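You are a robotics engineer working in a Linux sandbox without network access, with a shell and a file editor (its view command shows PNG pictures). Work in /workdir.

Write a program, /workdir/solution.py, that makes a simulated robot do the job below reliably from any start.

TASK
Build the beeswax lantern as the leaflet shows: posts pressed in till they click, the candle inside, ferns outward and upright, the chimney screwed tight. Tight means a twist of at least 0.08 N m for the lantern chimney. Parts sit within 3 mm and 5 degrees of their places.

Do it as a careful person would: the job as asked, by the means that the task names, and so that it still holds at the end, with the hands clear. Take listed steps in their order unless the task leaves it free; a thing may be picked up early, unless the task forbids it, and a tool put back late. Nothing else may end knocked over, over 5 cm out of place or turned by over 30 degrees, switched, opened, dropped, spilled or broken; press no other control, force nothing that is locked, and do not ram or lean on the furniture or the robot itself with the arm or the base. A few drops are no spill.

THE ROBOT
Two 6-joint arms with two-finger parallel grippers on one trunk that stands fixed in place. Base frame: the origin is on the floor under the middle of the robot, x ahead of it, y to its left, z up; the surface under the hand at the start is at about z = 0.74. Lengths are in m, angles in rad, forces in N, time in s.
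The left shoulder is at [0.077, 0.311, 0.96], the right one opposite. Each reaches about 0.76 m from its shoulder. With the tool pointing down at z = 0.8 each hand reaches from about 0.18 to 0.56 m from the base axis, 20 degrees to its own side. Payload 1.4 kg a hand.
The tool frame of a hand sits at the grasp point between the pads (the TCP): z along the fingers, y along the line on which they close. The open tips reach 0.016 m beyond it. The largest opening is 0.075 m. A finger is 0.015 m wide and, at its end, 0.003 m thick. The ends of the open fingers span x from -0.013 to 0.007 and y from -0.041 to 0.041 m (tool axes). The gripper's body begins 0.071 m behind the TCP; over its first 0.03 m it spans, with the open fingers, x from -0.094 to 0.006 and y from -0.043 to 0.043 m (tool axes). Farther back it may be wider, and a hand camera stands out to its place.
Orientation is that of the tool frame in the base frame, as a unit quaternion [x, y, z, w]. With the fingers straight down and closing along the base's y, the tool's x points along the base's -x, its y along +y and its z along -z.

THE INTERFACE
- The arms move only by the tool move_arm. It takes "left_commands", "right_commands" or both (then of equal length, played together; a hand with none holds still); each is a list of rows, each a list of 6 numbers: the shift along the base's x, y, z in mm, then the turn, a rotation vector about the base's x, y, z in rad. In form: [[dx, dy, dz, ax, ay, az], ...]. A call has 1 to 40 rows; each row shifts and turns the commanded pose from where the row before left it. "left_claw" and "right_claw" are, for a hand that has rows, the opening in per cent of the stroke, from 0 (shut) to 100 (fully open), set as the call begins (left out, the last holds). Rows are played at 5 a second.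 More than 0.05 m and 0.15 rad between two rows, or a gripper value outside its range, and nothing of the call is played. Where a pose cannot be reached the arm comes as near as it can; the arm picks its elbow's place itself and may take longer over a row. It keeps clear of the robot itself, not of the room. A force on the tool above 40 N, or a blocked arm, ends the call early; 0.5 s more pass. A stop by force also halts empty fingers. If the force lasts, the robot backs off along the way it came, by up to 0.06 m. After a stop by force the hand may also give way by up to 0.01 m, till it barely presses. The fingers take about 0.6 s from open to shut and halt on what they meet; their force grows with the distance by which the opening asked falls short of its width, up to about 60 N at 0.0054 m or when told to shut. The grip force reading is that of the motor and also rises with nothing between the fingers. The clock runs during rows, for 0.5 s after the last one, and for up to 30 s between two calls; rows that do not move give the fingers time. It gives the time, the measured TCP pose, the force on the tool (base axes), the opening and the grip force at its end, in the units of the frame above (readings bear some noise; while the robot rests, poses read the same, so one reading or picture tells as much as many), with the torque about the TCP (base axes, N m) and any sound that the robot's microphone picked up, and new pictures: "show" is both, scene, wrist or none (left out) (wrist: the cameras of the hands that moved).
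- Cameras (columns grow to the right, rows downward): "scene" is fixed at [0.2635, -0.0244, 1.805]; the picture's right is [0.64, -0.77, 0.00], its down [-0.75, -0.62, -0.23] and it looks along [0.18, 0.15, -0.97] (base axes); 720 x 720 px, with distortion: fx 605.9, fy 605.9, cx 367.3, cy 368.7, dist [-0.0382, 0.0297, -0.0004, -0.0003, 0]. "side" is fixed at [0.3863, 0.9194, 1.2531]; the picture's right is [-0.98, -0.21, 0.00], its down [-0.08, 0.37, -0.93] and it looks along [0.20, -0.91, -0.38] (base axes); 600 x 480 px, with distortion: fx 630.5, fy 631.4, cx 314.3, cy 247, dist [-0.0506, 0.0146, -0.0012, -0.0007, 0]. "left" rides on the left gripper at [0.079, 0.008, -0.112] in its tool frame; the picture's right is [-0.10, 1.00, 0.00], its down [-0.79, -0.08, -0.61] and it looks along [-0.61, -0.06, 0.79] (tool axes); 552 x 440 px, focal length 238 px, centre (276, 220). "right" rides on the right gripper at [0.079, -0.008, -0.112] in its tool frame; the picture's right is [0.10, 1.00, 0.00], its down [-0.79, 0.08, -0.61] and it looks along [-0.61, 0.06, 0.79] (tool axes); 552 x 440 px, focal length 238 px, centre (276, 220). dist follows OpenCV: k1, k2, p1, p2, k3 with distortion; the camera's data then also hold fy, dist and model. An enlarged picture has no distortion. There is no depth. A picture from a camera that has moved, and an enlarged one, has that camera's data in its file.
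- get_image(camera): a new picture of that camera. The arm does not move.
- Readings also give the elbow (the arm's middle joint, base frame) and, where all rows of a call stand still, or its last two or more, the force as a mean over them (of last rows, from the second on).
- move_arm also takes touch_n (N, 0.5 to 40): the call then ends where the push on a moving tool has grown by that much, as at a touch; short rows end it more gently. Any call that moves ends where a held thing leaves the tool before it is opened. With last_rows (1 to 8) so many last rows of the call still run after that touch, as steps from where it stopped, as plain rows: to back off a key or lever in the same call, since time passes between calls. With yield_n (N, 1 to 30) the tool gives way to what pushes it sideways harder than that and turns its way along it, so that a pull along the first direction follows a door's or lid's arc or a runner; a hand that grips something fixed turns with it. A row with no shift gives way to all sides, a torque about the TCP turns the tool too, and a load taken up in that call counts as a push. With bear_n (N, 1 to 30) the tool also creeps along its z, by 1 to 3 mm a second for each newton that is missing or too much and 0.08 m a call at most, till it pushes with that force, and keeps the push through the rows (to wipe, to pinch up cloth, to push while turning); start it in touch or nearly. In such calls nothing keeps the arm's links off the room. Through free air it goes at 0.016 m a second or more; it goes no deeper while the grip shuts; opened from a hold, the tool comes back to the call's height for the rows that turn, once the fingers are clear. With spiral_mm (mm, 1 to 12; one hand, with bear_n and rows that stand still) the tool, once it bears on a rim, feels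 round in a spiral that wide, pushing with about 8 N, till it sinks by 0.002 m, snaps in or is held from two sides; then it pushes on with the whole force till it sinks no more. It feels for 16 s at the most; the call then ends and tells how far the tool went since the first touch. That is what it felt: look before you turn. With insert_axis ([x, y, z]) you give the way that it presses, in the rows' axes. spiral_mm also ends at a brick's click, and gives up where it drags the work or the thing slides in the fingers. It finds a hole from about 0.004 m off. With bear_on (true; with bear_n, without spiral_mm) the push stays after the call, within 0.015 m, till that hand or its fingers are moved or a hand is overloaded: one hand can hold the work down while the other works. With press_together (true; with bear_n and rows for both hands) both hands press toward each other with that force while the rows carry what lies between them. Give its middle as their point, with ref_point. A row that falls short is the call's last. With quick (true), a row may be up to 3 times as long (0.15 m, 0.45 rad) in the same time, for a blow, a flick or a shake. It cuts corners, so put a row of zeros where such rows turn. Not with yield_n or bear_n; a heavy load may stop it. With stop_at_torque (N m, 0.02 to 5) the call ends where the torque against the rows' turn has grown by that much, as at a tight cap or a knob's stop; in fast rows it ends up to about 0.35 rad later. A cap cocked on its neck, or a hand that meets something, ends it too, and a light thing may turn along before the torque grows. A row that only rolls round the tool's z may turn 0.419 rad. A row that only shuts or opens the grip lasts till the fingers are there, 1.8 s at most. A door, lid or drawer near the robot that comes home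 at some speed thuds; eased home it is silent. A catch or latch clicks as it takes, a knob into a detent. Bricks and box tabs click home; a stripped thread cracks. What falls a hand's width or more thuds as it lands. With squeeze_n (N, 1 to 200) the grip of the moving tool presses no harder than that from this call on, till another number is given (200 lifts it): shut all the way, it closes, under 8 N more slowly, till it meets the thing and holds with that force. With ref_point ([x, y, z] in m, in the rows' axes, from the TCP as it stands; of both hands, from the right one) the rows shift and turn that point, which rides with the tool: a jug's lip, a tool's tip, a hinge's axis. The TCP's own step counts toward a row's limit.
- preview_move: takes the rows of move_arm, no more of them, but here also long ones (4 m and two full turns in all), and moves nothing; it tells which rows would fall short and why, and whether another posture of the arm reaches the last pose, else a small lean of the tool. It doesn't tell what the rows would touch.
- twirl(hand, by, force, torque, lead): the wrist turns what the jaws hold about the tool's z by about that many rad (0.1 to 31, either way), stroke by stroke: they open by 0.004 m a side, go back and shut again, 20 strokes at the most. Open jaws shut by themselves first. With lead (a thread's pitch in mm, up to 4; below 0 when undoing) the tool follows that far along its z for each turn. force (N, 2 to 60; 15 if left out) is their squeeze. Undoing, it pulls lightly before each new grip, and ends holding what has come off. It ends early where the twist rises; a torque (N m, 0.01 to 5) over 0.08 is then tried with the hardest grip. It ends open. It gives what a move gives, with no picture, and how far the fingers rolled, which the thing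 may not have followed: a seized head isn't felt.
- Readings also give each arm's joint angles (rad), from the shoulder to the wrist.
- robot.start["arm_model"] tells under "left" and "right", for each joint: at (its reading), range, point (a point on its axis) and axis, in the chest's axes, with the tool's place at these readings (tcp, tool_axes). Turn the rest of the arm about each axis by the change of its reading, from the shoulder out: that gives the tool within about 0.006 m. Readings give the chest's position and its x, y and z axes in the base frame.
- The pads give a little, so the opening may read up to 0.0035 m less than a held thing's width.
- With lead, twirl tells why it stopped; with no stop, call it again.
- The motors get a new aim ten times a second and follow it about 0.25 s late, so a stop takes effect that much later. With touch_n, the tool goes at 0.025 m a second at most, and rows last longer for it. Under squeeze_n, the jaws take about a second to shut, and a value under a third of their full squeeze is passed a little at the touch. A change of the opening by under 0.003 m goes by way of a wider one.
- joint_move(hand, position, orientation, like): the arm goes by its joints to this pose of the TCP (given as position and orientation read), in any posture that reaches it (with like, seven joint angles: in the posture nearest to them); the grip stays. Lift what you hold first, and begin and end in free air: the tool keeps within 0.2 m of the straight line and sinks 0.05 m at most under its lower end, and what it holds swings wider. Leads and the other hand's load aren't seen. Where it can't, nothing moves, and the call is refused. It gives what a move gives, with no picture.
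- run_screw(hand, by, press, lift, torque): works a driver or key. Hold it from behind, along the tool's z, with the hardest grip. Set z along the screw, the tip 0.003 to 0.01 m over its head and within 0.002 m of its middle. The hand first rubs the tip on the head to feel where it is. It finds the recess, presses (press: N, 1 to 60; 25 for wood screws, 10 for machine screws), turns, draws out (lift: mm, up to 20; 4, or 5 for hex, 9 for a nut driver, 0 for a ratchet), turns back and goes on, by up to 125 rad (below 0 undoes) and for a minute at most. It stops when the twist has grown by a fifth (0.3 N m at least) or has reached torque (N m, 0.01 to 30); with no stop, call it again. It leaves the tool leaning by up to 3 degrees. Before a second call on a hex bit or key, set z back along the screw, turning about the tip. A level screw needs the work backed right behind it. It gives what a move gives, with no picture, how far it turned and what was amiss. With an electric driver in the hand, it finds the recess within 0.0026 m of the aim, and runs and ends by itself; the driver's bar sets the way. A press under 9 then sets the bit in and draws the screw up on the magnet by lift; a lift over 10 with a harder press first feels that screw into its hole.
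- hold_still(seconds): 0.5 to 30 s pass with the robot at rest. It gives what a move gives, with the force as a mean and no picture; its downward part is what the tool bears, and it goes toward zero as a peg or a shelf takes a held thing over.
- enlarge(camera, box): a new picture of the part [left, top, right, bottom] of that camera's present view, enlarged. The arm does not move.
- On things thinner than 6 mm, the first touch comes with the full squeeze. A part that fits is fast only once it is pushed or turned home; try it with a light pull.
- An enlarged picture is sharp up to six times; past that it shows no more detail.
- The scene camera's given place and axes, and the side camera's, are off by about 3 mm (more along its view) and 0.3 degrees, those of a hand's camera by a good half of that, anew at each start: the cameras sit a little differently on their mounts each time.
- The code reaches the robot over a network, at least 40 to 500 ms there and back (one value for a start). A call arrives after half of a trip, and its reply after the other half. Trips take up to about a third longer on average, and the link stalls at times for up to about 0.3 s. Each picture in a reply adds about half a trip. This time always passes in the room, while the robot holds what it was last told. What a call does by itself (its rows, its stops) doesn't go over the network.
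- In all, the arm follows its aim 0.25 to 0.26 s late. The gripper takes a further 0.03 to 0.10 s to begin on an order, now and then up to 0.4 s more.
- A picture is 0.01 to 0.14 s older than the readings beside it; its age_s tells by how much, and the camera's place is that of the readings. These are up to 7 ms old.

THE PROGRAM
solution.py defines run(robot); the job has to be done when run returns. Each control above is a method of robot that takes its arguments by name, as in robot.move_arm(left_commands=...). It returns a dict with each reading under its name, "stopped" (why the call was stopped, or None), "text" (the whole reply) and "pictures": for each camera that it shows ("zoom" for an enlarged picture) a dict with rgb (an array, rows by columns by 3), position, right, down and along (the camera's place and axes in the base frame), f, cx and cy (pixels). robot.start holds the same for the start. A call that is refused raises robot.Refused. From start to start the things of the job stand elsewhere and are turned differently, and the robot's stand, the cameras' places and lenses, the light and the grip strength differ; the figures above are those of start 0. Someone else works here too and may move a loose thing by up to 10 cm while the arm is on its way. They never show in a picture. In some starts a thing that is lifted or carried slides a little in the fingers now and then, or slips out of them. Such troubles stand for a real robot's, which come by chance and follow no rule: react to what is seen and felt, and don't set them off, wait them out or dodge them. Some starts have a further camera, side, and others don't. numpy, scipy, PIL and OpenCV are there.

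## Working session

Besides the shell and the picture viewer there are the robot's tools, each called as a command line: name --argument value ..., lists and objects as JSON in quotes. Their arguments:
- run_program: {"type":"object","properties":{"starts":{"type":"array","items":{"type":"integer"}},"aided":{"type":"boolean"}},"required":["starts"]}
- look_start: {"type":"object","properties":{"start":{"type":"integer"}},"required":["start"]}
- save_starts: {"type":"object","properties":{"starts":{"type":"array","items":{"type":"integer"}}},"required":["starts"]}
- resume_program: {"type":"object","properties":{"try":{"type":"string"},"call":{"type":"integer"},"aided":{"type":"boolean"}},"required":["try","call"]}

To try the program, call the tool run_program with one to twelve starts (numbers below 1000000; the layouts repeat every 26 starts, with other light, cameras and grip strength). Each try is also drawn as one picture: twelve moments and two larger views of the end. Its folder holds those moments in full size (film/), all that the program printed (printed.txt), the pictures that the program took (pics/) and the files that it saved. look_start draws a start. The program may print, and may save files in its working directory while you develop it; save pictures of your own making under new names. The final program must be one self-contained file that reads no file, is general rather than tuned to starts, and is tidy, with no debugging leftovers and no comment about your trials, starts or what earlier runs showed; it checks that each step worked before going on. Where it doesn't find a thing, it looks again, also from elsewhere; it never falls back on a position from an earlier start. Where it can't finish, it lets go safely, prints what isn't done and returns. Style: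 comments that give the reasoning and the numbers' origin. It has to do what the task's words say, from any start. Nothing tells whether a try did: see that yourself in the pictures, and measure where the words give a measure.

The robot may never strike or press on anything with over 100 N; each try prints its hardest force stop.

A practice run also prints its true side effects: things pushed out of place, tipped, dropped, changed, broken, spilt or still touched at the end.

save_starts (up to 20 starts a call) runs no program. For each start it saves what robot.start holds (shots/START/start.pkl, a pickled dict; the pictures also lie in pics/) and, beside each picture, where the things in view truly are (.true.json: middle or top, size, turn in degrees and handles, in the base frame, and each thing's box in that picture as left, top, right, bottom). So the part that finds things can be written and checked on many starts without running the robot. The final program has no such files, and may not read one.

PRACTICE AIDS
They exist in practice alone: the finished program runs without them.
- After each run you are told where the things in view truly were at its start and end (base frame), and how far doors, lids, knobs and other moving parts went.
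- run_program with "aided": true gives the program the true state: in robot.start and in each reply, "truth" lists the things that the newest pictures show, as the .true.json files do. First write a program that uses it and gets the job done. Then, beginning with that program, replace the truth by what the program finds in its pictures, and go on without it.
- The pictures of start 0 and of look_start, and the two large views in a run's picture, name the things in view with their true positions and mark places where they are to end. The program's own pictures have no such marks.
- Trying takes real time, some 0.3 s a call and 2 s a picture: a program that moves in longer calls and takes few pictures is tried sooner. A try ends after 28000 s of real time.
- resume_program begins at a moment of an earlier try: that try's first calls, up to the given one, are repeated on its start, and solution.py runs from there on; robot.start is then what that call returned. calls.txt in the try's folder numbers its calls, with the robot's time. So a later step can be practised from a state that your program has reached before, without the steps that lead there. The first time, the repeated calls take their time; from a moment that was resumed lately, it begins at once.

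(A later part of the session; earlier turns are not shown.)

```bash
cd /workdir && cat src/40_hand.py src/50_paths.py
```

```text
# ---------------------------------------------------------------------------
# A hand: where it truly is, and how to move it finely
# ---------------------------------------------------------------------------
class Trouble(Exception):
    """A step did not work."""


class Calibration:
    """A Kalman filter on what sets the true hand apart from its readings.

    The state holds six joint offsets, the shift and tilt of the arm's foot,
    four joints' give under their load, a shift at the tool, and a small rest
    that holds only near the present posture.
    """
    SPREAD = np.array([0.003, 0.008, 0.008, 0.035, 0.03, 0.03] + [0.007] * 3 + [0.011] * 3
                      + [0.0006, 0.0006, 0.003, 0.003] + [0.0015] * 3 + [0.0008] * 3 + [0.003] * 3)
    GIVE = np.array([0.0007, 0.0003, 0.003, 0.002])     # rad per N m at joints 2 to 5
    PLAY = np.array([0.0023, 0, 0, 0, 0.0008, 0.0005])  # joints whose weight does not take up their play

    def __init__(self, name):
        self.name = name
        self.state = np.zeros(len(self.SPREAD))
        self.state[12:16] = self.GIVE
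        self.doubt = np.diag(self.SPREAD ** 2)
        self.slack = np.zeros(6)

    def terms(self, q):
        T, points, axes = chain(self.name, q)
        back = T[:3, :3].T
        J = block_diag(back, back) @ jacobian(self.name, q)
        masses = [(1.2, (points[1] + points[2]) / 2, 2), (1.2, (points[2] + points[3]) / 2, 3),
                  (0.85, points[4], 5), (0.7, apply(T, (-0.04, 0, -0.11)), 6)]
        load = [sum(np.cross(at - points[j], (0, 0, -9.81 * kg)) @ axes[j] for kg, at, joints in masses if joints > j)
                for j in range(1, 5)]
        lever = np.cross(np.eye(3), T[:3, 3] - (0.42, 0.1 * SIDE[self.name], 0.85)).T
        foot = np.block([[back, back @ lever], [np.zeros((3, 3)), back]])
        return np.hstack([J, foot, J[:, 1:5] * load, np.eye(6)[:, :3], np.eye(6)]), J

    def slack_after(self, turn):
        return np.clip(self.slack - turn, -self.PLAY, self.PLAY)

    def moved(self, turn):
        """The joints turned: the play is taken up, and the local rest fades."""
        self.slack = self.slack_after(turn)
        stays = math.exp(-norm(turn) / 0.5)
        self.state[-6:] *= stays
        self.doubt[-6:] *= stays
        self.doubt[:, -6:] *= stays
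        self.doubt[-6:, -6:] += np.diag(self.SPREAD[-6:] ** 2) * (1 - stays ** 2)

    def error(self, q, slack):
        X, J = self.terms(q)
        return X @ self.state + J @ slack

    def spread(self, q):
        X = self.terms(q)[0]
        return X @ self.doubt @ X.T

    def learn(self, q, error, doubt):
        """Takes over an error measured by a fit that began from this filter's own guess."""
        self.doubt[-6:, -6:] += np.diag(self.SPREAD[-6:] ** 2) * 0.2
        X = self.terms(q)[0]
        S = X @ self.doubt @ X.T
        gain = self.doubt @ X.T @ np.linalg.inv(S)
        self.state += gain @ (error - self.error(q, self.slack))
        self.doubt -= gain @ (S - doubt) @ gain.T


class Hand(Body):
    """A hand as a body at its true pose, with its readings and its command."""
    margin = 0.002
    # The joints' stiffness (N m/rad: torque over deflection in the readings), how far
    # friction holds each behind its command, and how much that lag scatters (rad).
    STIFFNESS = np.array([80.0, 80.0, 80.0, 10.0, 10.0, 10.0])
    LAG = np.array([0.0035, 0.011, 0.005, 0.004, 0.0045, 0.004])
    JERK = np.array([0.001, 0.002, 0.002, 0.002, 0.0017, 0.002])

    def __init__(self, robot, name):
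        super().__init__("hand", np.eye(4), shape=PALM)
        self.robot, self.name = robot, name
        self.calibration = Calibration(name)
        self.q = None
        self.held = None
        self.note(robot.start)
        self.command = self.read
        # The camera's place on the hand, as its data give it.
        turn = {"left": (-0.4958, -0.5467, 1.6017), "right": (-0.5336, -0.4831, 1.4159)}[name]
        self.camera = Frame(pose(rotation(turn), (0.079, 0.0077 * SIDE[name], -0.1123)), self)

    def note(self, reply):
        self.reply = reply
        self.opening = reply[self.name + "_gripper_width"]
        self.shape = gripper_shape(self.opening)
        self.force = np.array(reply[self.name + "_wrist_force"])
        # The joint angles are the finest reading of the pose; the third of the seven is a dummy.
        self.note_joints(np.delete(reply[self.name + "_joint angles"], 2))

    def note_joints(self, q):
        if self.q is not None:
            self.calibration.moved(q - self.q)
        self.q, self.read = q, forward(self.name, q)
        self.T = self.read @ nudge(self.calibration.error(q, self.calibration.slack))

    def spread(self):
        return self.calibration.spread(self.q)

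    def learn(self, fit):
        self.calibration.learn(self.q, step_of(inverse(self.read) @ self.T), fit.doubt(self))

    def joints_for(self, T):
        """What the joints will read when the hand is truly at T, and the reach to spare."""
        read = T
        for _ in range(2):
            q = solve_joints(self.name, read)[0]
            read = T @ inverse(nudge(self.calibration.error(q, self.calibration.slack_after(q - self.q))))
        return solve_joints(self.name, read)

    def ease(self, T):
        """How far a true pose lies inside the arm's range; see `ease_of`."""
        return ease_of(*self.joints_for(T))

    def view(self, points=None, least=100):
        """A picture from this hand's camera: all of it, or enlarged round the points."""
        if points is None:
            picture = self.robot.get_image(camera=self.name)["pictures"][self.name]
        else:
            local = apply(inverse(self.camera.world()), points)
            pixels = local[:, :2] / np.maximum(local[:, 2:], 0.02) * 238 + (276, 220)
            picture = zoom(self.robot, self.name, pixels, (552, 440), least)
        # The camera's data carry the readings to a further decimal.
        self.note_joints(solve_joints(self.name, camera_pose(picture) @ inverse(self.camera.T))[0])
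        return View(picture, self.camera)

    def play(self, path, claw=None, **options):
        """Plays commanded joint angles, one set a row; False if the call was stopped."""
        rows = [self.command]
        for B in [forward(self.name, within_range(q)) for q in path]:
            distance, angle = gap(rows[-1], B)
            # A row may span 0.05 m and 0.15 rad at the most.
            count, A = max(1, math.ceil(max(distance / 0.045, angle / 0.14))), rows[-1]
            rows += [between(A, B, (k + 1) / count) for k in range(count)]
        for first in range(0, len(rows) - 1, 40):
            part = rows[first:first + 41]
            steps = [[*((B[:3, 3] - A[:3, 3]) * 1000), *rotation_vector(B[:3, :3] @ A[:3, :3].T)]
                     for A, B in zip(part, part[1:])]
            call = {self.name + "_commands": np.round(steps, 6).tolist(), **options}
            if claw is not None:
                call[self.name + "_claw"] = float(np.clip(claw / FULL_OPENING * 100, 0, 100))
            self.note(self.robot.move_arm(**call))
            self.command = part[-1]
            if self.reply["stopped"] or "out of reach" in self.reply["text"]:
                self.regain_command()
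                return False
        return True

    def regain_command(self):
        """A call that was cut short leaves the command unknown; a move to a given pose sets it anew."""
        reply, self.command = self.reply, self.read
        try:
            self.note(self.robot.joint_move(hand=self.name, position=self.read[:3, 3].tolist(),
                                            orientation=Rotation.from_matrix(self.read[:3, :3]).as_quat().tolist(),
                                            like=np.insert(self.q, 2, 0).tolist()))
        except self.robot.Refused:
            pass    # The robot puts the command of a stopped call close to the measured pose.
        self.reply = reply

    def aim(self):
        return solve_joints(self.name, self.command)[0]

    def wait(self, rows=2, **options):
        return self.play([self.aim()] * rows, **options)

    def follow(self, path, **options):
        """Goes through joint angles, with each joint's command ahead by its friction's lag."""
        path = np.array([self.q] + list(path))
        lead, rows = np.clip(self.aim() - self.q, -self.LAG, self.LAG), []
        for step, q in zip(np.diff(path, axis=0), path[1:]):
            # A joint that hardly moves keeps its lead; one that moves needs all of it.
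            lead = np.clip(lead + step * 6, -self.LAG, self.LAG)
            rows.append(q + lead)
        return self.play(rows + rows[-1:], **options)

    def glide(self, T, step=0.006, **options):
        """A straight move to a true pose, by `step` m a row."""
        distance, angle = gap(self.T, T)
        count = max(1, math.ceil(max(distance, angle * 0.2) / step))
        return self.follow([self.joints_for(between(self.T, T, (k + 1) / count))[0] for k in range(count)], **options)

    def steer(self, frame, goal, tolerance, tries=10):
        """Brings a frame that rides with the hand to within `tolerance` (goal's axes) of a pose.

        Each joint that is moved lands a little at random, so only those are moved
        whose gain is worth more than their scatter.
        """
        scale = block_diag(goal[:3, :3].T, goal[:3, :3].T) / np.array(tolerance)[:, None]
        for attempt in range(tries + 1):
            now = frame.world()
            error = scale @ np.concatenate([goal[:3, 3] - now[:3, 3], rotation_vector(goal[:3, :3] @ now[:3, :3].T)])
            if abs(error).max() < 1 or attempt == tries:
                break
            J = jacobian(self.name, self.q)
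            J[:3] += np.cross(J[3:].T, now[:3, 3] - self.read[:3, 3]).T
            J = scale @ J
            scatter = norm(J, axis=0) ** 2 * self.JERK ** 2
            options = []
            for used in itertools.product((0, 1), repeat=6):
                if any(used):
                    A = J * used
                    turn = np.linalg.solve(A.T @ A + np.eye(6) * 400, A.T @ error)
                    options.append((norm(A @ turn - error) ** 2 + scatter @ used, turn))
            turn = min(options, key=lambda option: option[0])[1]
            way, lead = np.sign(turn), self.aim() - self.q
            # A joint that sticks though it has its usual lead keeps what it has.
            lead = np.where(way == 0, lead * 0.5, way * np.maximum(self.LAG * 0.9, way * lead))
            if not self.play([self.q + turn + lead] * 2):
                return False
        return abs(error).max() < 1

    def yielding(self, q, force, point, torque=0.0):
        """The command that presses with `force` at a point (base frame) while the joints stay at q."""
        T = forward(self.name, q)
        wrench = np.concatenate([force, np.cross(point - T[:3, 3], force) + torque])
        return q + jacobian(self.name, q).T @ wrench / self.STIFFNESS


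# ---------------------------------------------------------------------------
# Keeping clear of things
# ---------------------------------------------------------------------------
class Obstacles:
    """The bounds of some bodies, and the table."""

    def __init__(self, bodies, table=True):
        bounds = [(body.world() @ B, half) for body in bodies for B, half in body.shape.bounds]
        if table:
            bounds.append((shift(0.5, 0, TABLE - 0.5), (2, 2, 0.5)))
        poses = np.array([T for T, _ in bounds])
        self.middles, self.axes = poses[:, :3, 3], poses[:, :3, :3]
        self.halves = np.array([half for _, half in bounds])

    def distances(self, points, far=0.05):
        """Each point's distance from the nearest bound (below 0 inside), up to `far`."""
        middle = (points.min(0) + points.max(0)) / 2
        off = abs(np.einsum("sji,sj->si", self.axes, middle - self.middles)) - self.halves
        near = norm(np.maximum(off, 0), axis=1) < norm(points - middle, axis=1).max() + far
        if not near.any():
            return np.full(len(points), far)
        off = abs((points[None] - self.middles[near, None]) @ self.axes[near]) - self.halves[near, None]
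        outside = np.sqrt(np.square(np.maximum(off, 0)).sum(2))
        return np.minimum((outside + np.minimum(off.max(2), 0)).min(0), far)

    def clearance(self, T, skin):
        return self.distances(apply(T, skin)).min()


def arm_body(hand):
    """A hand's upper arm, forearm and wrist as a body; the links are about 0.07 m thick."""
    joints = chain(hand.name, hand.q)[1][1:5]
    shape = Shape()
    for a, b in zip(joints, joints[1:]):
        along = unit(b - a)
        across = unit(np.cross(along, (0.3, 1, 0.1)))
        T = pose(np.column_stack([along, across, np.cross(along, across)]), a)
        extent = (-0.04, norm(b - a) + 0.04), span(0, 0.04), span(0, 0.04)
        shape.bound(*extent, T)
        shape.solids.append(block(*extent).moved(T))
    return Body("arm", np.eye(4), shape=shape)


class Route:
    """Finds joint angles that lead a hand, and what it holds, round the obstacles."""
    WANTED = 0.025          # room for the arm's trailing and for a held thing's sway
    NEEDED = 0.012
    PACE = np.array([1.6, 1.6, 1.6, 1.2, 1.0, 0.8])     # how much each joint's turn moves the hand

    def __init__(self, hand, obstacles, skin):
        self.name, self.obstacles = hand.name, obstacles
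        self.skin = apply(inverse(hand.read) @ hand.T, skin)

    def clearance(self, q):
        T, joints, _ = chain(self.name, q)
        links = joints[2] + np.outer((0.3, 0.55, 0.8, 1.0), joints[3] - joints[2])
        return min(self.obstacles.clearance(T, self.skin), self.obstacles.distances(links, 0.1).min() - 0.045)

    def steps(self, corners, pace):
        path = []
        for a, b in zip(corners, corners[1:]):
            count = max(1, math.ceil(abs((b - a) * self.PACE).max() / pace))
            path += [a + (b - a) * (k + 1) / count for k in range(count)]
        return path

    def cost(self, corners, limit):
        """Length plus crowding, and the least clearance."""
        total, least = sum(abs((b - a) * self.PACE).max() for a, b in zip(corners, corners[1:])), 1.0
        for q in self.steps(corners, 0.06):
            if total > limit:
                break
            room = self.clearance(q)
            least = min(least, room)
            total += max(0.0, 1 - room / self.WANTED) ** 2 * 3
        return total, least

    def raised(self, q, height):
        """The posture with the wrist higher, drawn in where the arm is too short for that."""
        T = forward(self.name, q)
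        inward = np.append(unit(shoulder(self.name)[:2] - T[:2, 3]), 0)
        for pull in np.arange(0, 0.3, 0.01):
            higher, spare = solve_joints(self.name, shift(*(UPRIGHT * height + inward * pull)) @ T)
            if spare > 0.005:
                return np.clip(higher, JOINT_LOW + 0.05, JOINT_HIGH - 0.05)
        return q

    def find(self, start, end):
        """The corners of a path, or None. Detours are tried first, then varied at random."""
        needed = min(self.NEEDED, self.clearance(start) - 0.002, self.clearance(end) - 0.002)
        best, cost, least = None, np.inf, -1.0
        for up, down in [(0, 0), (0.05, 0.05), (0.11, 0.11), (0.11, 0), (0, 0.11), (0.17, 0.17)]:
            corners = [start, self.raised(start, up), self.raised(end, down), end]
            outcome = self.cost(corners, cost)
            if outcome[0] < cost:
                best, (cost, least) = corners, outcome
        chance = np.random.default_rng(0)
        for attempt in range(400):
            if least >= needed:
                return best
            corners = list(best)
            k = 1 + attempt % 2
            varied = corners[k] + chance.normal(size=6) / self.PACE * chance.choice((0.08, 0.2, 0.4))
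            corners[k] = np.clip(varied, JOINT_LOW + 0.05, JOINT_HIGH - 0.05)
            corners[k][2] = max(corners[k][2], FOREARM_BEND + 0.2)
            outcome = self.cost(corners, cost)
            if outcome[0] < cost:
                best, (cost, least) = corners, outcome
        return best if least > min(needed, 0.006) else None
```

```bash
cd /workdir && cat src/70_work.py
```

```text
# ---------------------------------------------------------------------------
# Handling things
# ---------------------------------------------------------------------------
# How well a pose is known, as standard deviations of shifts (m) and turns (rad).
RESTING = (0.001, 0.001, 0.0002, 0.002, 0.002, 0.01)        # a thing on the table, seen before
IN_SLOT = (0.0015, 0.0005, 0.0003, 0.015, 0.005, 0.008)     # a part in its holder
IN_HAND = (0.002, 0.002, 0.002, 0.02, 0.02, 0.02)           # a part just gripped
STEADY = (0.0005, 0.0005, 0.0005, 0.005, 0.005, 0.005)      # a part measured a moment ago
GRASP_TOLERANCE = (0.001, 0.001, 0.001, 0.02, 0.02, 0.02)
DOWN = -UPRIGHT


def up(T, height):
    return shift(z=height) @ T


def corners_of(body):
    signs = np.array(list(itertools.product((-1, 1), repeat=3)))
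    return np.vstack([apply(body.world() @ B, half * signs) for B, half in body.shape.bounds])


def turns(count):
    return [pose(rot_z(2 * np.pi * k / count)) for k in range(count)]


class Grip:
    """A way to hold a part: the tool's pose in the part's axes, and what goes with it.

    `dip` is how far the hand comes straight down onto the grip, `rise` how far it
    then lifts, and `cost` how much less this grip is liked than the best one.
    """

    def __init__(self, tool, width, opening, dip, rise, cost=0.0):
        self.tool, self.width, self.opening = tool, width, opening
        self.dip, self.rise, self.cost = dip, rise, cost
        self.release = min(opening, width + 0.009)


class Bench:
    """The two hands and the things on the table."""

    def __init__(self, robot):
        self.robot = robot
        self.hands = [Hand(robot, name) for name in SIDE]
        self.things = []

    def other(self, hand):
        return self.hands[hand is self.hands[0]]

    def all(self, kind):
        return [thing for thing in self.things if thing.kind == kind]

    def family(self, body):
        """A body with all that rides on it."""
        return [thing for thing in self.things if body in thing.lineage()]

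    def screens(self):
        return self.things + self.hands + [arm_body(hand) for hand in self.hands]

    def obstacles(self, hand):
        things = [thing for thing in self.things if hand not in thing.lineage()]
        return Obstacles(things + [self.other(hand), arm_body(self.other(hand))])

    def park(self, hand):
        """Off to its side, where the arm hides nothing from the scene camera."""
        s = SIDE[hand.name]
        T = pose(tool_axes(s * 65 * DEG, 10 * DEG), (0.17, s * 0.52, 1.02))
        if gap(hand.T, T)[0] > 0.04:
            self.travel(hand, T)

    def travel(self, hand, T, claw=None):
        """Through free air to a true pose."""
        skin = gripper_skin(max(hand.opening, claw or 0))
        if hand.held:
            skin = np.vstack([skin, apply(hand.held.T, hand.held.shape.skin())])
        route = Route(hand, self.obstacles(hand), skin)
        corners = route.find(hand.q, hand.joints_for(T)[0])
        if corners is None:
            raise Trouble("no free way for the %s hand" % hand.name)
        # The arm trails its command by a quarter second, so it goes slowly where it is near things.
        path, last, pace = [], hand.q, 0.03
        for q in route.steps(corners, 0.012):
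            if abs((q - last) * Route.PACE).max() > pace:
                path.append(q)
                last, pace = q, np.interp(route.clearance(q), (0.015, 0.05), (0.03, 0.1))
        if not hand.follow(path + corners[-1:], claw=claw):
            raise Trouble("the %s hand was stopped on its way: %s" % (hand.name, hand.reply["stopped"]))

    def strain(self, hand, T, heights, skin, obstacles):
        """How awkward it is to be at T and at these heights above it; infinite if it can't be done."""
        ease = 1.0
        for height in heights:
            q, spare = hand.joints_for(up(T, height))
            ease = min(ease, ease_of(q, spare))
            if ease < 0.03:
                return np.inf
        room = min(obstacles.clearance(T, skin), apply(T, PALM_SKIN)[:, 2].min() - TABLE)
        if room < 0.001:
            return np.inf
        return max(0, 1 - ease / 0.3) ** 2 + max(0, 1 - room / 0.012) ** 2 + 0.05 * q[5] ** 2

    def choose(self, thing, grips, symmetry, seats, height):
        """The easiest way to carry a thing to a seat, which it enters from `height` above.

        Returns its cost, the hand, the grip, the turn of the thing's axes (one
        that `symmetry` allows) to which the grip refers, and the seat.
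        """
        obstacles = Obstacles([other for other in self.things if other is not thing], table=False)
        best = (np.inf,)
        for hand, grip in itertools.product(self.hands, grips):
            skin = gripper_skin(grip.opening)
            picks = [self.strain(hand, thing.world() @ turn @ grip.tool, (max(grip.dip, grip.rise), 0), skin, obstacles)
                     for turn in symmetry]
            if min(picks) + grip.cost < best[0]:
                skin = gripper_skin(grip.release)
                places = [self.strain(hand, seat.world() @ grip.tool, (height + 0.01, 0), skin, obstacles) for seat in seats]
                if min(picks) + min(places) + grip.cost < best[0]:
                    best = (min(picks) + min(places) + grip.cost, hand, grip,
                            symmetry[np.argmin(picks)], seats[np.argmin(places)])
        return best

    def look(self, hand, thing):
        """Measures how the hand stands to a thing, and corrects both."""
        root = thing.lineage()[-1]
        free = {hand: hand.spread(), root: RESTING}
        if thing is not root:
            free[thing] = IN_SLOT
        views = [hand.view(), hand.view(corners_of(thing))]
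        free[hand] = hand.spread()
        fit = Fit(views, self.family(root), self.screens(), free).locate(hand)
        if fit.support([thing])[0] < 0.3:
            fit.undo()
            raise Trouble("the %s is not where it was" % thing.kind)
        hand.learn(fit)

    def reach_for(self, hand, thing, grip):
        """Brings the open fingers round a thing, looking from afar and from close by."""
        def grasp(height):
            return up(thing.world() @ grip.tool, height)

        self.park(self.other(hand))
        self.travel(hand, grasp(grip.dip) @ shift(z=-0.035), claw=grip.opening)
        self.look(hand, thing)
        hand.glide(grasp(grip.dip))
        self.look(hand, thing)
        hand.steer(hand, grasp(grip.dip), GRASP_TOLERANCE)
        hand.glide(grasp(0), step=0.004)
        hand.steer(hand, grasp(0), GRASP_TOLERANCE, tries=4)

    def take(self, hand, thing, grip):
        self.reach_for(hand, thing, grip)
        hand.wait(4, claw=0)
        # The pads give by up to 3.5 mm.
        if not -0.0045 < hand.opening - grip.width < 0.004:
            raise Trouble("the fingers missed the %s" % thing.kind)
        thing.attach(hand)
        hand.held = thing
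        if not hand.glide(up(hand.T, grip.rise), step=0.004):
            raise Trouble("the %s did not come up" % thing.kind)

    def sight(self, hand, region):
        """Measures the held part in the hand, and the hand over the lantern."""
        part, base = hand.held, self.all("base")[0]
        views = [hand.view(), hand.view(region, 140)]
        fit = Fit(views, [part], self.screens(), {part: IN_HAND}).locate(part)
        if fit.support()[0] < 0.3:
            raise Trouble("the %s has moved in the fingers" % part.kind)
        fit = Fit(views, self.family(base), self.screens(), {hand: hand.spread(), base: RESTING}).locate(hand)
        if fit.support()[0] < 0.3:
            fit.undo()
            raise Trouble("the base is not where it was")
        hand.learn(fit)

    def offer(self, hand, seat, height, region):
        """Carries the held part to just above the height at which it enters its seat."""
        part = hand.held
        self.travel(hand, up(seat.world(), height + 0.022) @ inverse(part.T))
        self.sight(hand, apply(up(seat.world(), height + 0.01), region))
        hand.glide(up(seat.world(), height + 0.006) @ inverse(part.T))

    def align(self, hand, seat, height, region, tolerance):
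        """Steers and looks till the held part is seen to hang right over its seat."""
        for attempt in range(5):
            goal = up(seat.world(), height)
            if attempt and hand.steer(hand.held, goal, np.array(tolerance) * 1.2, tries=0):
                break
            hand.steer(hand.held, goal, tolerance)
            self.sight(hand, apply(goal, region))

    def above(self, hand, seat):
        """How high the held part is above its seat."""
        return (inverse(seat.world()) @ hand.held.world())[2, 3]

    def lower(self, hand, seat, height, step=0.002):
        return hand.glide(up(seat.world(), height) @ inverse(hand.held.T), step=step)

    def press(self, hand, seat, newtons):
        """Presses the held part down on its seat (pulls, if below 0); True if it clicked."""
        q = hand.joints_for(seat.world() @ inverse(hand.held.T))[0]
        hand.play([hand.yielding(q, DOWN * newtons, hand.T[:3, 3])] * 3)
        return "heard" in hand.reply["text"]

    def let_go(self, hand, grip):
        """Takes the strain off, opens and rises."""
        hand.play([hand.q] * 2)
        hand.wait(3, claw=grip.release)
        hand.held.attach(None)
        hand.held = None
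        hand.glide(up(hand.T, grip.dip + 0.004), step=0.005)

    def settle(self, hand, grip, seat):
        part = hand.held
        self.let_go(hand, grip)
        part.T, part.parent = seat.T, seat.parent
```

```bash
cd /workdir && cat src/80_job.py aid.py solution.py lib.py dev.py
```

```text
# ---------------------------------------------------------------------------
# The job
# ---------------------------------------------------------------------------
POSTS_TOP = BASE_HEIGHT - TENON + POST_TOP      # above the base's underside


def tool_at(point, tilt, heading=0.0, pad=(0, 0, 0)):
    """The tool's pose that brings `pad` (tool axes) to a point."""
    R = tool_axes(heading * DEG, tilt * DEG)
    return pose(R, point - R @ pad)


def post_grips():
    # At 13 degrees of tilt the push runs through the soft wrist joints and does not bend them.
    return [Grip(tool_at((0, 0, POST_TOP - 0.014), tilt), 2 * POST_HALF, 0.032, 0.044, 0.028, abs(tilt - 13) / 30)
            for tilt in (0, 13, 22, 32)]


def candle_grips():
    return [Grip(tool_at((0, 0, CANDLE_HEIGHT - 0.006), tilt, pad=(-0.003, 0, 0.008)), 2 * CANDLE_RADIUS, 0.058, 0.02, 0.02,
                 abs(tilt - 18) / 60) for tilt in (10, 18, 26, 34)]


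def pane_grips():
    return [Grip(tool_at((along * math.cos(heading * DEG), 0, PANE_HEIGHT - 0.008), tilt, heading), PANE_THICK, 0.02, 0.03, 0.032,
                 abs(tilt - 10) / 50 + abs(along) * 10)
            for heading in (0, 180) for tilt, along in ((-25, -0.025), (-12, -0.02), (0, -0.012), (10, -0.006), (20, 0), (32, 0))]


def roof_grips():
    width = ROOF_HALF - RING_INNER
    grips = []
    for tilt, side in itertools.product((5, 15, 25, 35, 45), (-1, 1)):
        height = 0.002 + 0.006 * (math.cos(tilt * DEG) + math.sin(tilt * DEG))
        tool = tool_at((0, side * (RING_INNER + width / 2), height), tilt, pad=(-0.003, 0, 0.01))
        grips.append(Grip(tool, width + 0.001, width + 0.014, 0.018, 0.025, abs(tilt - 15) / 60))
    return grips


def chimney_grips():
    return [Grip(tool_at((0, 0, 0.017), tilt, pad=(-0.003, 0, 0.01)), 2 * CHIMNEY_RADIUS, 0.066, 0.038, 0.02, abs(tilt - 10) / 60)
            for tilt in (0, 10, 20, 30, 40)]


class Job(Bench):
    def seats(self, T, count):
        return [Frame(T @ turn, self.all("base")[0]) for turn in turns(count)]

    def fetch(self, thing, grips, symmetry, seats, height):
        cost, *plan = self.choose(thing, grips, turns(symmetry), seats, height)
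        if not plan:
            raise Trouble("the %s is out of reach" % thing.kind)
        hand, grip, turn, seat = plan
        thing.T = thing.T @ turn
        self.take(hand, thing, grip)
        return hand, grip, seat

    def move_base(self, hand, grip, goal):
        base = self.all("base")[0]
        self.reach_for(hand, base, grip)
        hand.glide(up(hand.T, -0.004), step=0.004)
        hand.wait(4, claw=0.05)
        base.attach(hand)
        force = 7.0
        for _ in range(4):
            start, now = hand.T, base.world()
            turn = wrap(yaw_of(goal) - yaw_of(now))
            way = np.append(goal[:2, 3] - now[:2, 3], 0)
            if norm(way) < 0.006 and abs(turn) < 4 * DEG:
                break
            end = standing(*(now[:2, 3] + way[:2]), turn, 0) @ shift(*-now[:2, 3]) @ start
            count = max(3, math.ceil(max(norm(way) / 0.006, abs(turn) / 0.04)))
            share = norm(way) / math.hypot(norm(way), 0.053 * turn)
            path = []
            for k in range(count + 1):
                T = between(start, end, k / count)
                ramp = min(1, (k + 1) / 4) * force
                path.append(hand.yielding(hand.joints_for(T)[0], unit(way) * share * ramp + DOWN * 3, T[:3, 3],
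                                          UPRIGHT * np.sign(turn) * 0.053 * math.sqrt(1 - share ** 2) * ramp))
            hand.play(path + path[-1:])
            force += 1.5
        hand.play([hand.q] * 3)
        hand.wait(3, claw=grip.opening)
        base.attach(None)
        base.T = standing(*base.T[:2, 3], yaw_of(base.T))
        hand.glide(up(hand.T, 0.05))
        views = [hand.view(), hand.view(corners_of(base))]
        fit = Fit(views, [base], self.screens(), {base: (0.008, 0.008, 0.0002, 0.002, 0.002, 0.1), hand: hand.spread()}).locate(base)
        hand.learn(fit)

    def mount_post(self):
        base = self.all("base")[0]
        taken = [post.T[:2, 3] for post in self.all("post") if post.parent is base]
        sockets = [shift(sx * SOCKET_AT, sy * SOCKET_AT, BASE_HEIGHT - TENON) for sx, sy in CORNERS]
        sockets = [T for T in sockets if all(norm(T[:2, 3] - p) > 0.01 for p in taken)]
        socket = max(sockets, key=lambda T: norm((base.T @ T)[:3, 3] - shoulder("left")))
        post = min((post for post in self.all("post") if post.parent is not base), key=lambda post: post.world()[1, 3])
        hand, grip, seat = self.fetch(post, post_grips(), 4, self.seats(socket, 4), TENON + 0.02)
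        foot = np.array([(0, 0, -0.005), (0, 0, 0.02)])
        self.offer(hand, seat, TENON, foot)
        for _ in range(4):
            self.align(hand, seat, TENON + 0.004, foot, (0.0006, 0.0006, 0.0015, 0.012, 0.012, 0.02))
            self.lower(hand, seat, 0.002)
            if self.above(hand, seat) < TENON - 0.003:
                break
            self.lower(hand, seat, TENON + 0.005)
        else:
            raise Trouble("a post does not enter its socket")
        for newtons in (4, 7, 10, 14, 18):
            if self.press(hand, seat, newtons):
                break
        self.press(hand, seat, -5)
        if self.above(hand, seat) > 0.003:
            raise Trouble("a post does not hold")
        self.settle(hand, grip, seat)

    def place_candle(self):
        hand, grip, seat = self.fetch(self.all("candle")[0], candle_grips(), 24, self.seats(shift(z=BASE_HEIGHT - WELL_DEPTH), 4), 0.1)
        foot = ring_points(CANDLE_RADIUS, 0, 8)
        self.offer(hand, seat, WELL_DEPTH + 0.07, foot)
        self.lower(hand, seat, WELL_DEPTH + 0.008, 0.005)
        self.align(hand, seat, WELL_DEPTH + 0.004, foot, (0.0006, 0.0006, 0.0015, 0.015, 0.015, 0.05))
        self.lower(hand, seat, -0.001)
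        self.press(hand, seat, 3)
        self.settle(hand, grip, seat)
        hand.glide(up(hand.T, 0.05))


"""Development only: world from the truth, logging, drawing of fits, checkpoints."""
import sys; sys.path.insert(0,'/workdir')
from lib import *
import lib,re,functools,traceback,s2
CWD=os.getcwd()
def start_number():
    return int(re.search(r'start(\d+)',CWD).group(1))
def truth_now():
    os.chdir('/workdir'); T=s2.truth(start_number()%26); os.chdir(CWD); return T
def world_from_truth(bench,T):
    d=dict(truth_poses(T)); th=bench.things
    for n in ('base','post holder','pane holder','roof','candle','chimney'):
        if n in d: th.append(Body(n,d[n]))
    for k in range(4):
        th.append(Body('post',shift((k-1.5)*0.048,0,0.008),bench.all('post holder')[0]))
        th.append(Body('pane',shift(0,(k-1.5)*0.04,0.006),bench.all('pane holder')[0]))
def extra(r): return [l for l in r['text'].split('\n') if not any(l.startswith(k) for k in('left_','right_','chest','t:','left joints','right joints'))]
def rep(h,tag=''):
    print('  '*DEPTH[0]+'#%d'%h.robot.n,h.name[0],tag,(h.T[:3,3]*1000).round(1),'lag',((h.q-h.aim())*1000).round().astype(int),'F',h.force,'w',h.opening,h.reply[h.name+'_grip_force'],extra(h.reply) or '',flush=True)
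COUNT=[0]; DEPTH=[0]; OPT=dict(draw=True,dump=True)
def _hand_state(s): return {k:v for k,v in s.__dict__.items() if k not in('robot','reply')}
Hand.__getstate__=_hand_state
def _view_state(s): return dict(s.__dict__,image=s.image.round().clip(0,255).astype(np.uint8))
def _view_set(s,d): s.__dict__.update(d,image=d['image'].astype(np.float32))
View.__getstate__=_view_state; View.__setstate__=_view_set
def draw(fit,tag='',scale=1.6):
    COUNT[0]+=1
    if OPT['draw']: sheet([overlay(v,fit,scale) for v in fit.views],'fit%03d.jpg'%COUNT[0],2)
    if OPT['dump']: pickle.dump(fit,open('fit%03d.pkl'%COUNT[0],'wb'))
    kinds={}
    for b in fit.bodies: kinds.setdefault(b.kind,[]).append(b)
    print('  '*DEPTH[0]+'fit',COUNT[0],tag,' '.join('%s %.2f/%d'%(k,*fit.support(v)) for k,v in kinds.items()),'|',' '.join('%s %s'%(getattr(f,'kind','f'),(fit.change(f)*1000).round(1).tolist()) for f in fit.frames if abs(fit.change(f)).max()>0.0003),flush=True)
def off(a,b): return (step_of(inverse(b)@a)*1000).round(1)
INFIT=[0]
def _wrapfit(name):
    f=getattr(Fit,name)
    @functools.wraps(f)
    def g(s,*a,**k):
        INFIT[0]+=1
        try: r=f(s,*a,**k)
        finally: INFIT[0]-=1
        if not INFIT[0] and TRACE[0]: draw(s,name)
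        return r
    setattr(Fit,name,g)
TRACE=[False]
def _short(a):
    if isinstance(a,Hand): return a.name
    if isinstance(a,Body): return a.kind
    if isinstance(a,Grip): return 'grip(tilt %.0f)'%(np.degrees(np.arctan2(a.tool[2,0]*-1,-a.tool[2,2])))
    if isinstance(a,(float,int,str,bool)): return str(round(a,4) if isinstance(a,float) else a)
    if isinstance(a,np.ndarray) and a.shape==(4,4): return str((a[:3,3]*1000).round().astype(int))
    if isinstance(a,tuple): return '('+','.join(map(_short,a))+')'
    return '.'
def _wrapstep(cls,name):
    f=getattr(cls,name)
    @functools.wraps(f)
    def g(s,*a,**k):
        print('  '*DEPTH[0]+'> %s(%s) #%d'%(name,','.join(map(_short,a)),s.robot.n),flush=True); DEPTH[0]+=1
        try:
            r=f(s,*a,**k)
            if r is not None: print('  '*DEPTH[0]+'=',_short(r))
            if name in('lower','press','align') and a[0].held: print('  '*DEPTH[0]+'off',off(a[0].held.world(),a[1].world()))
            return r
        except Trouble as e:
            print('  '*DEPTH[0]+'!! TROUBLE',e,flush=True); raise
        finally: DEPTH[0]-=1
    setattr(cls,name,g)
def trace():
    TRACE[0]=True; sys.stdout=open('out.txt','w')
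    _wrapfit('refine'); _wrapfit('locate')
    quiet={'other','all','family','screens','obstacles','strain','above','seats','park'}|set(getattr(lib,'QUIET',()))
    for cls in Job.__mro__[:-1]:
        for name,f in list(cls.__dict__.items()):
            if callable(f) and not name.startswith('_') and name not in quiet: _wrapstep(cls,name)
    play=Hand.play; steer=Hand.steer; ins=[0]
    def p(s,*a,**k):
        r=play(s,*a,**k)
        if not ins[0] or extra(s.reply): rep(s,'claw %.3f'%k['claw'] if k.get('claw') is not None else '')
        return r
    def st(s,frame,goal,*a,**k):
        n=s.robot.n; ins[0]+=1
        try: r=steer(s,frame,goal,*a,**k)
        finally: ins[0]-=1
        if s.robot.n>n: print('  '*DEPTH[0]+'steer',r,s.robot.n-n,off(frame.world(),goal))
        return r
    Hand.play=p; Hand.steer=st
def checkpoint(job,name):
    h=job.hands[0]; h.wait(1)
    pickle.dump({k:v for k,v in job.__dict__.items() if k!='robot'},open('state_%s.pkl'%name,'wb')); print('CHECKPOINT',name,job.robot.n,flush=True)
def restore(robot,path):
    job=Job.__new__(Job); job.__dict__.update(pickle.load(open('/workdir/runs/'+path,'rb'))); job.robot=robot
    for h in job.hands: h.robot=robot; h.note(robot.start)
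    for t in job.things:
        if t.kind in SHAPES: t.shape=SHAPES[t.kind]
    return job
import sys; sys.path.insert(0,'/workdir')
from aid import *
trace()
def run(robot):
    r=Log(robot); j=restore(r,'013_start7/state_posts.pkl'); L,R=j.hands
    j.place_candle()
    checkpoint(j,'candle')
    base=j.all('base')[0]; rack=j.all('pane holder')[0]
    pane=min(j.all('pane'),key=lambda p:p.world()[0,3]); P=pane.world()
    j.travel(R,pose(tool_axes(0,20*DEG),P[:3,3]+(-0.07,0,0.11)),claw=0.075); R.view(); R.view(corners_of(pane))
    seats=[Frame(t@shift(0,-SOCKET_AT,BASE_HEIGHT),base) for t in turns(4)]
    for s in seats: print(s.world()[:3,3],j.choose(pane,pane_grips(),turns(1),[s],0.112)[:3])
    h,g,seat=j.fetch(pane,pane_grips(),1,seats,0.112)
    H=POSTS_TOP-BASE_HEIGHT
    edge=np.array([(-0.06,0,-0.005),(0.06,0,0.005)])
    j.offer(h,seat,H,edge)
    checkpoint(j,'pane')
    S=up(seat.world(),H); c=S[:3,3]
    j.travel(L,pose(tool_axes(-60*DEG,45*DEG),c+(-0.03,0.075,0.03)),claw=0.075)
    def spy(tag):
        v=[L.view(),L.view(apply(S,edge),140)]
        f=Fit(v,j.family(base)+[pane],j.screens(),{L:L.spread(),pane:IN_HAND}).locate(L); print(tag,'spy',off(pane.world(),S)); L.learn(f); pane.T=f.expected[1]
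    spy('first')
    j.align(h,seat,H+0.002,edge,(0.0005,0.0003,0.001,0.01,0.008,0.005)); spy('aligned')
    j.lower(h,seat,H-0.006,0.001); spy('lowered')
"""Loads the parts of the program into one namespace, with drawing aids."""
import glob as _g
for _f in sorted(_g.glob('/workdir/src/*.py')): exec(compile(open(_f).read(),_f,'exec'))
from dev import Log,load,pic,sheet
import os,json,pickle,time
def overlay(view,sets,scale=2,crop=None):
    sets=getattr(sets,'sets',sets)
    im=cv2.resize(view.image.clip(0,255).astype(np.uint8)[:,:,::-1],None,fx=scale,fy=scale,interpolation=cv2.INTER_CUBIC)
    im=(255*(im/255.)**0.7).astype(np.uint8)
    for e in sets:
        if e.view is not view: continue
        e.place()
        ok=(abs(e.misses())<np.maximum(0.8,0.0004*view.f/e.depth))&(e.strength>0.3) if len(e.found)==len(e.pixels) else np.zeros(len(e.pixels),bool)
        for p,n,o in zip(e.pixels,e.normals,ok):
            t=np.array([n[1],-n[0]])*2.5; c=p*scale-0.5
            cv2.line(im,tuple(((c-t)*16).astype(int)),tuple(((c+t)*16).astype(int)),(0,255,0) if o else (255,0,255),1,cv2.LINE_AA,4)
    if crop is not None: im=im[int(crop[1]*scale):int(crop[3]*scale),int(crop[0]*scale):int(crop[2]*scale)]
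    return im
def runpics(run):
    """log entries with their pictures attached"""
    L=load(run); files=sorted(_g.glob(run+'/pics/*.png'),key=lambda f:int(os.path.basename(f).split('_')[0]))
    groups={}
    for f in files: groups.setdefault(int(os.path.basename(f).split('_')[0]),[]).append(f)
    keys=sorted(groups); k=0
    for e in L:
        if e[3]['pictures']:
            for f in groups[keys[k]]:
                c=os.path.basename(f)[:-4].split('_')[1]
                if c in e[3]['pictures']: e[3]['pictures'][c]['file']=f
            k+=1
    return L
def getpic(p):
    p=dict(p); p['rgb']=cv2.imread(p['file'])[:,:,::-1].copy(); return p
NAMES={'lantern base':'base','lantern post':'post','beeswax pane':'pane','lantern roof':'roof','votive candle':'candle','lantern chimney':'chimney','post holder':'post holder','pane holder':'pane holder'}
def truth_poses(T):
    return [(NAMES[x['name']],standing(x['centre'][0],x['centre'][1],x['yaw']*DEG,x['foot_top_z'][0])) for x in T if x['name'] in NAMES]
"""Development helpers (never part of the final program)."""
import pickle, json, glob, os, time
import numpy as np, cv2
from scipy.spatial.transform import Rotation as Ro
np.set_printoptions(precision=4,suppress=True,linewidth=170)
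class Log:
    """Wraps the robot and keeps every call with its reply."""
    def __init__(s,robot):
        s.r=robot; s.start=robot.start; s.Refused=robot.Refused; s.n=0; s.f=open('log.pkl','wb'); s.tag=''
        s.dump('start',{},robot.start)
    def dump(s,name,kw,r):
        q={k:v for k,v in r.items() if k!='pictures'}
        q['pictures']={c:{k:v for k,v in p.items() if k!='rgb'} for c,p in r.get('pictures',{}).items()}
        pickle.dump((s.n,name,kw,q,s.tag),s.f); s.f.flush()
    def __getattr__(s,name):
        def call(**kw):
            r=getattr(s.r,name)(**kw); s.n+=1; s.dump(name,kw,r); return r
        return call
def load(run):
    out=[]
    with open(f'{run}/log.pkl','rb') as f:
        while True:
            try: out.append(pickle.load(f))
            except EOFError: break
    return out
def pic(path):
    path=path.replace('.png','')
    p=json.load(open(path+'.json'))
    for k in('position','right','down','along','dist'):
        if k in p: p[k]=np.array(p[k])
    p['rgb']=cv2.imread(path+'.png')[:,:,::-1].copy()
    return p
def sheet(ims,path,cols=3,w=None):
    ims=[cv2.imread(i) if isinstance(i,str) else i for i in ims]
    if w: ims=[cv2.resize(i,(w,int(round(i.shape[0]*w/i.shape[1]))),interpolation=cv2.INTER_AREA) for i in ims]
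    H=max(i.shape[0] for i in ims);W=max(i.shape[1] for i in ims)
    rows=(len(ims)+cols-1)//cols
    o=np.zeros((H*rows,W*cols,3),np.uint8)
    for k,i in enumerate(ims): o[k//cols*H:k//cols*H+i.shape[0],k%cols*W:k%cols*W+i.shape[1]]=i
    cv2.imwrite(path,o)
```

```bash
cd /workdir && cat runs/014_start7/out.txt | cut -c1-230 | tail -75; ls runs/014_start7 runs/014_start7/pics | head -150
```

```text
CHECKPOINT candle 34
> travel(right,[ 345 -369  856]) #34
  #35 r claw 0.075 [ 344.5 -370.4  856.1] lag [ -1 -13  -4   4  -3   1] F [ 0.4 -0.1  1.2] w 0.0749 0.1 
> choose(pane,.,.,.,0.112) #37
  = (0.2029,right,grip(tilt 10),[0 0 0],.)
[ 0.26   -0.0111  0.7659] (np.float64(0.2028698383971926), <lib.Hand object at 0x7f61c4000a50>, <lib.Grip object at 0x7f61c42657f0>)
> choose(pane,.,.,.,0.112) #37
  = (0.3562,right,grip(tilt 10),[0 0 0],.)
[ 0.2777 -0.0824  0.7661] (np.float64(0.35617788651500754), <lib.Hand object at 0x7f61c4000a50>, <lib.Grip object at 0x7f61c40272f0>)
> choose(pane,.,.,.,0.112) #37
  = (0.1904,right,grip(tilt 10),[0 0 0],.)
[ 0.3491 -0.0647  0.7661] (np.float64(0.19035015197998617), <lib.Hand object at 0x7f61c4000a50>, <lib.Grip object at 0x7f61c3fcfe50>)
> choose(pane,.,.,.,0.112) #37
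  = (1.0893,right,grip(tilt 20),[0 0 0],.)
[0.3314 0.0067 0.7659] (np.float64(1.0893028547024355), <lib.Hand object at 0x7f61c4000a50>, <lib.Grip object at 0x7f61c3fcf650>)
> fetch(pane,.,1,.,0.112) #37
  > choose(pane,.,.,.,0.112) #37
    = (0.1904,right,grip(tilt 10),[0 0 0],.)
  > take(right,pane,grip(tilt 10)) #37
    > reach_for(right,pane,grip(tilt 10)) #37
      > travel(right,[ 415 -357  910]) #37
        #38 r claw 0.020 [ 415.4 -356.5  910.5] lag [ -1 -14  -1   0  -1  -3] F [ 0.4 -0.7  0.8] w 0.0199 0.1 
      > look(right,pane) #38
        fit 9 locate pane holder 0.61/108 pane 0.81/695 | hand [1.4, 2.8, -2.1, -7.2, 2.3, 3.4] pane holder [0.3, -0.4, -0.0, -0.9, -0.5, 3.6] pane [-0.2, -0.0, 0.0, 7.9, -0.2, -1.2]
      #41 r  [ 415.1 -362.   876.1] lag [  8 -10  -8   5   6  12] F [-0.9  0.3  0.4] w 0.0199 0.1 
      > look(right,pane) #41
        fit 10 locate pane holder 0.69/103 pane 0.72/647 | hand [0.5, -0.0, 0.1, -1.6, -0.2, -0.2] pane holder [0.4, -0.1, 0.0, -0.9, 0.2, -2.0] pane [-0.1, 0.1, 0.0, 3.3, 1.4, 3.8]
      steer True 1 [-0.5 -0.   0.2  1.8 -3.7 -1.4]
      #45 r  [ 413.6 -363.2  845.2] lag [  3 -10  -3   1   5  -4] F [-1.3  0.1  1.1] w 0.0199 0.0 
    #46 r claw 0.000 [ 414.3 -363.4  845.2] lag [  3 -10  -3  -1   5   1] F [-0.1  0.   2.1] w 0.0037 58.8 
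    #47 r  [ 412.1 -361.4  875.5] lag [ 3  7 17 -8  4  5] F [ 0.7 -0.2 -1.7] w 0.0037 59.4 
  = (right,grip(tilt 10),.)
> offer(right,.,0.11,.) #47
  > travel(right,[346 -69 997]) #47
    #49 r  [345.3 -68.4 996.8] lag [ 0 10 -3  1  0  2] F [3.2 2.1 1.9] w 0.0037 59.1 
  > sight(right,.) #49
    fit 11 locate pane 0.75/154 | pane [0.3, -0.6, 2.3, 4.1, -8.2, -0.6]
    fit 12 locate base 0.79/181 candle 0.81/136 post 0.81/571 | hand [-0.0, 0.2, 0.4, 1.0, 0.8, -1.3] base [0.0, 0.1, 0.0, -0.4, 0.3, -5.3]
  #52 r  [344.6 -67.5 979.5] lag [ -1  13 -11   7  -6  -1] F [2.3 0.8 1.3] w 0.0037 58.9 
#53 l  [ 167.9  517.6 1020.2] lag [-3 -5  8  2 -2 -3] F [1.1 0.5 0.8] w 0.0321 0.1 
CHECKPOINT pane 53
> travel(left,[319  10 906]) #53
  #54 l claw 0.075 [318.    9.6 901.5] lag [-2  2 -4  1  2  3] F [0.4 1.2 1.1] w 0.0749 0.0 
fit 13 locate base 0.78/65 candle 0.11/18 post 0.71/511 pane 0.74/125 | hand [-0.2, -0.7, -0.9, -2.6, -2.1, 1.0] pane [-0.4, -1.5, -2.5, 3.6, 3.4, -5.0]
first spy [ 0.8 -0.4  4.2  5.5  1.8 -5. ]
> align(right,.,0.112,.,(0.0005,0.0003,0.001,0.01,0.008,0.005)) #56
  steer True 8 [ 0.2 -0.2  0.9  4.9  5.7 -3.5]
  > sight(right,.) #64
    fit 14 locate pane 0.78/156 | pane [-0.8, -0.1, 3.5, 2.7, -10.8, -0.0]
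    fit 15 locate base 0.84/186 candle 0.72/136 post 0.82/461 | hand [-0.2, 0.2, -0.2, 0.2, -0.1, 0.4] base [0.3, 0.3, -0.0, -0.4, 0.2, 1.2]
  steer False 10 [ 0.5  0.5  3.7 10.4  3.   4.2]
  > sight(right,.) #76
    fit 16 locate pane 0.84/156 | pane [-3.6, -0.0, 4.7, 4.4, 4.9, 3.2]
    fit 17 locate base 0.83/186 candle 0.72/136 post 0.80/471 | hand [0.1, -0.3, -0.7, 0.4, -0.7, 0.2] base [-0.2, -0.6, -0.1, -0.1, -0.7, 2.1]
  steer False 10 [-0.3 -0.8  7.8 -6.5 -7.4 -1.3]
  > sight(right,.) #88
    fit 18 locate pane 0.89/143 | pane [1.3, 0.4, 4.9, 9.7, -32.4, -2.2]
    fit 19 locate base 0.84/184 candle 0.70/136 post 0.77/365 | hand [0.6, -0.1, -0.5, 0.1, 1.9, -0.3] base [-1.0, -0.2, -0.0, -0.0, 0.3, 1.0]
  steer False 10 [-5.6  1.2 -0.1  5.5 20.   0.5]
  > sight(right,.) #100
    fit 20 locate pane 0.89/138 | pane [-0.3, -0.5, 2.9, -5.9, -16.4, 2.5]
    fit 21 locate base 0.80/180 candle 0.92/136 post 0.75/384 | hand [-0.1, -0.1, 1.0, 0.7, 2.1, -0.4] base [0.1, -0.2, 0.1, 0.1, 1.0, -2.3]
  steer False 10 [-5.1  0.2 -0.4  0.5 13.4 -0.2]
  > sight(right,.) #112
    fit 22 locate pane 0.92/132 | pane [-0.4, -0.0, 3.3, 2.6, -10.2, -1.1]
    fit 23 locate base 0.77/181 candle 0.92/136 post 0.77/350 | hand [0.3, -0.1, 0.2, 0.6, 2.4, -0.3] base [-0.7, -0.2, 0.0, -0.3, 1.5, -0.8]
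  off [ -5.6  -0.4 114.7   2.3   7.4  -0.6]
fit 24 locate base 0.63/66 candle 1.00/19 post 0.69/510 pane 0.03/125 | hand [0.4, -0.5, -0.4, -0.4, 0.4, 0.4] pane [-0.7, 0.9, -0.8, -0.3, -2.3, -4.6]
aligned spy [-4.7  1.5  3.9  2.6  2.9 -4. ]
> lower(right,.,0.104,0.001) #116
  #117 r  [345.6 -64.6 952.9] lag [ -7 -16 -18  42   8  -9] F [-1.4 -2.   2.8] w 0.0037 59.3 
  = True
  off [ -8.2  -0.7 109.7  -0.9  21.5   0.6]
fit 25 locate base 0.60/69 candle 1.00/20 post 0.67/484 pane 0.04/124 | hand [0.6, 0.1, -0.2, -0.6, 0.4, 0.2] pane [0.7, 0.1, -0.7, -1.6, -7.2, -5.5]
lowered spy [-6.   0.3 -1.2 -1.9 12.  -3.7]
runs/014_start7:
calls.txt
film
film.png
fit001.jpg
fit001.pkl
fit002.jpg
fit002.pkl
fit003.jpg
fit003.pkl
fit004.jpg
fit004.pkl
fit005.jpg
fit005.pkl
fit006.jpg
fit006.pkl
fit007.jpg
fit007.pkl
fit008.jpg
fit008.pkl
fit009.jpg
fit009.pkl
fit010.jpg
fit010.pkl
fit011.jpg
fit011.pkl
fit012.jpg
fit012.pkl
fit013.jpg
fit013.pkl
fit014.jpg
fit014.pkl
fit015.jpg
fit015.pkl
fit016.jpg
fit016.pkl
fit017.jpg
fit017.pkl
fit018.jpg
fit018.pkl
fit019.jpg
fit019.pkl
fit020.jpg
fit020.pkl
fit021.jpg
fit021.pkl
fit022.jpg
fit022.pkl
fit023.jpg
fit023.pkl
fit024.jpg
fit024.pkl
fit025.jpg
fit025.pkl
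log.pkl
out.txt
pics
printed.txt
solution.py
state_candle.pkl
state_pane.pkl

runs/014_start7/pics:
244_right.json
244_right.png
245_zoom.json
245_zoom.png
247_right.json
247_right.png
248_zoom.json
248_zoom.png
256_right.json
256_right.png
257_zoom.json
257_zoom.png
263_right.json
263_right.png
264_zoom.json
264_zoom.png
268_right.json
268_right.png
269_zoom.json
269_zoom.png
280_right.json
280_right.png
281_zoom.json
281_zoom.png
283_right.json
283_right.png
284_zoom.json
284_zoom.png
286_right.json
286_right.png
287_zoom.json
287_zoom.png
295_right.json
295_right.png
296_zoom.json
296_zoom.png
300_left.json
300_left.png
301_zoom.json
301_zoom.png
311_right.json
311_right.png
312_zoom.json
312_zoom.png
323_right.json
323_right.png
324_zoom.json
324_zoom.png
336_right.json
336_right.png
337_zoom.json
337_zoom.png
348_right.json
348_right.png
349_zoom.json
349_zoom.png
361_right.json
361_right.png
362_zoom.json
362_zoom.png
363_left.json
363_left.png
364_zoom.json
364_zoom.png
366_left.json
366_left.png
367_zoom.json
367_zoom.png
```

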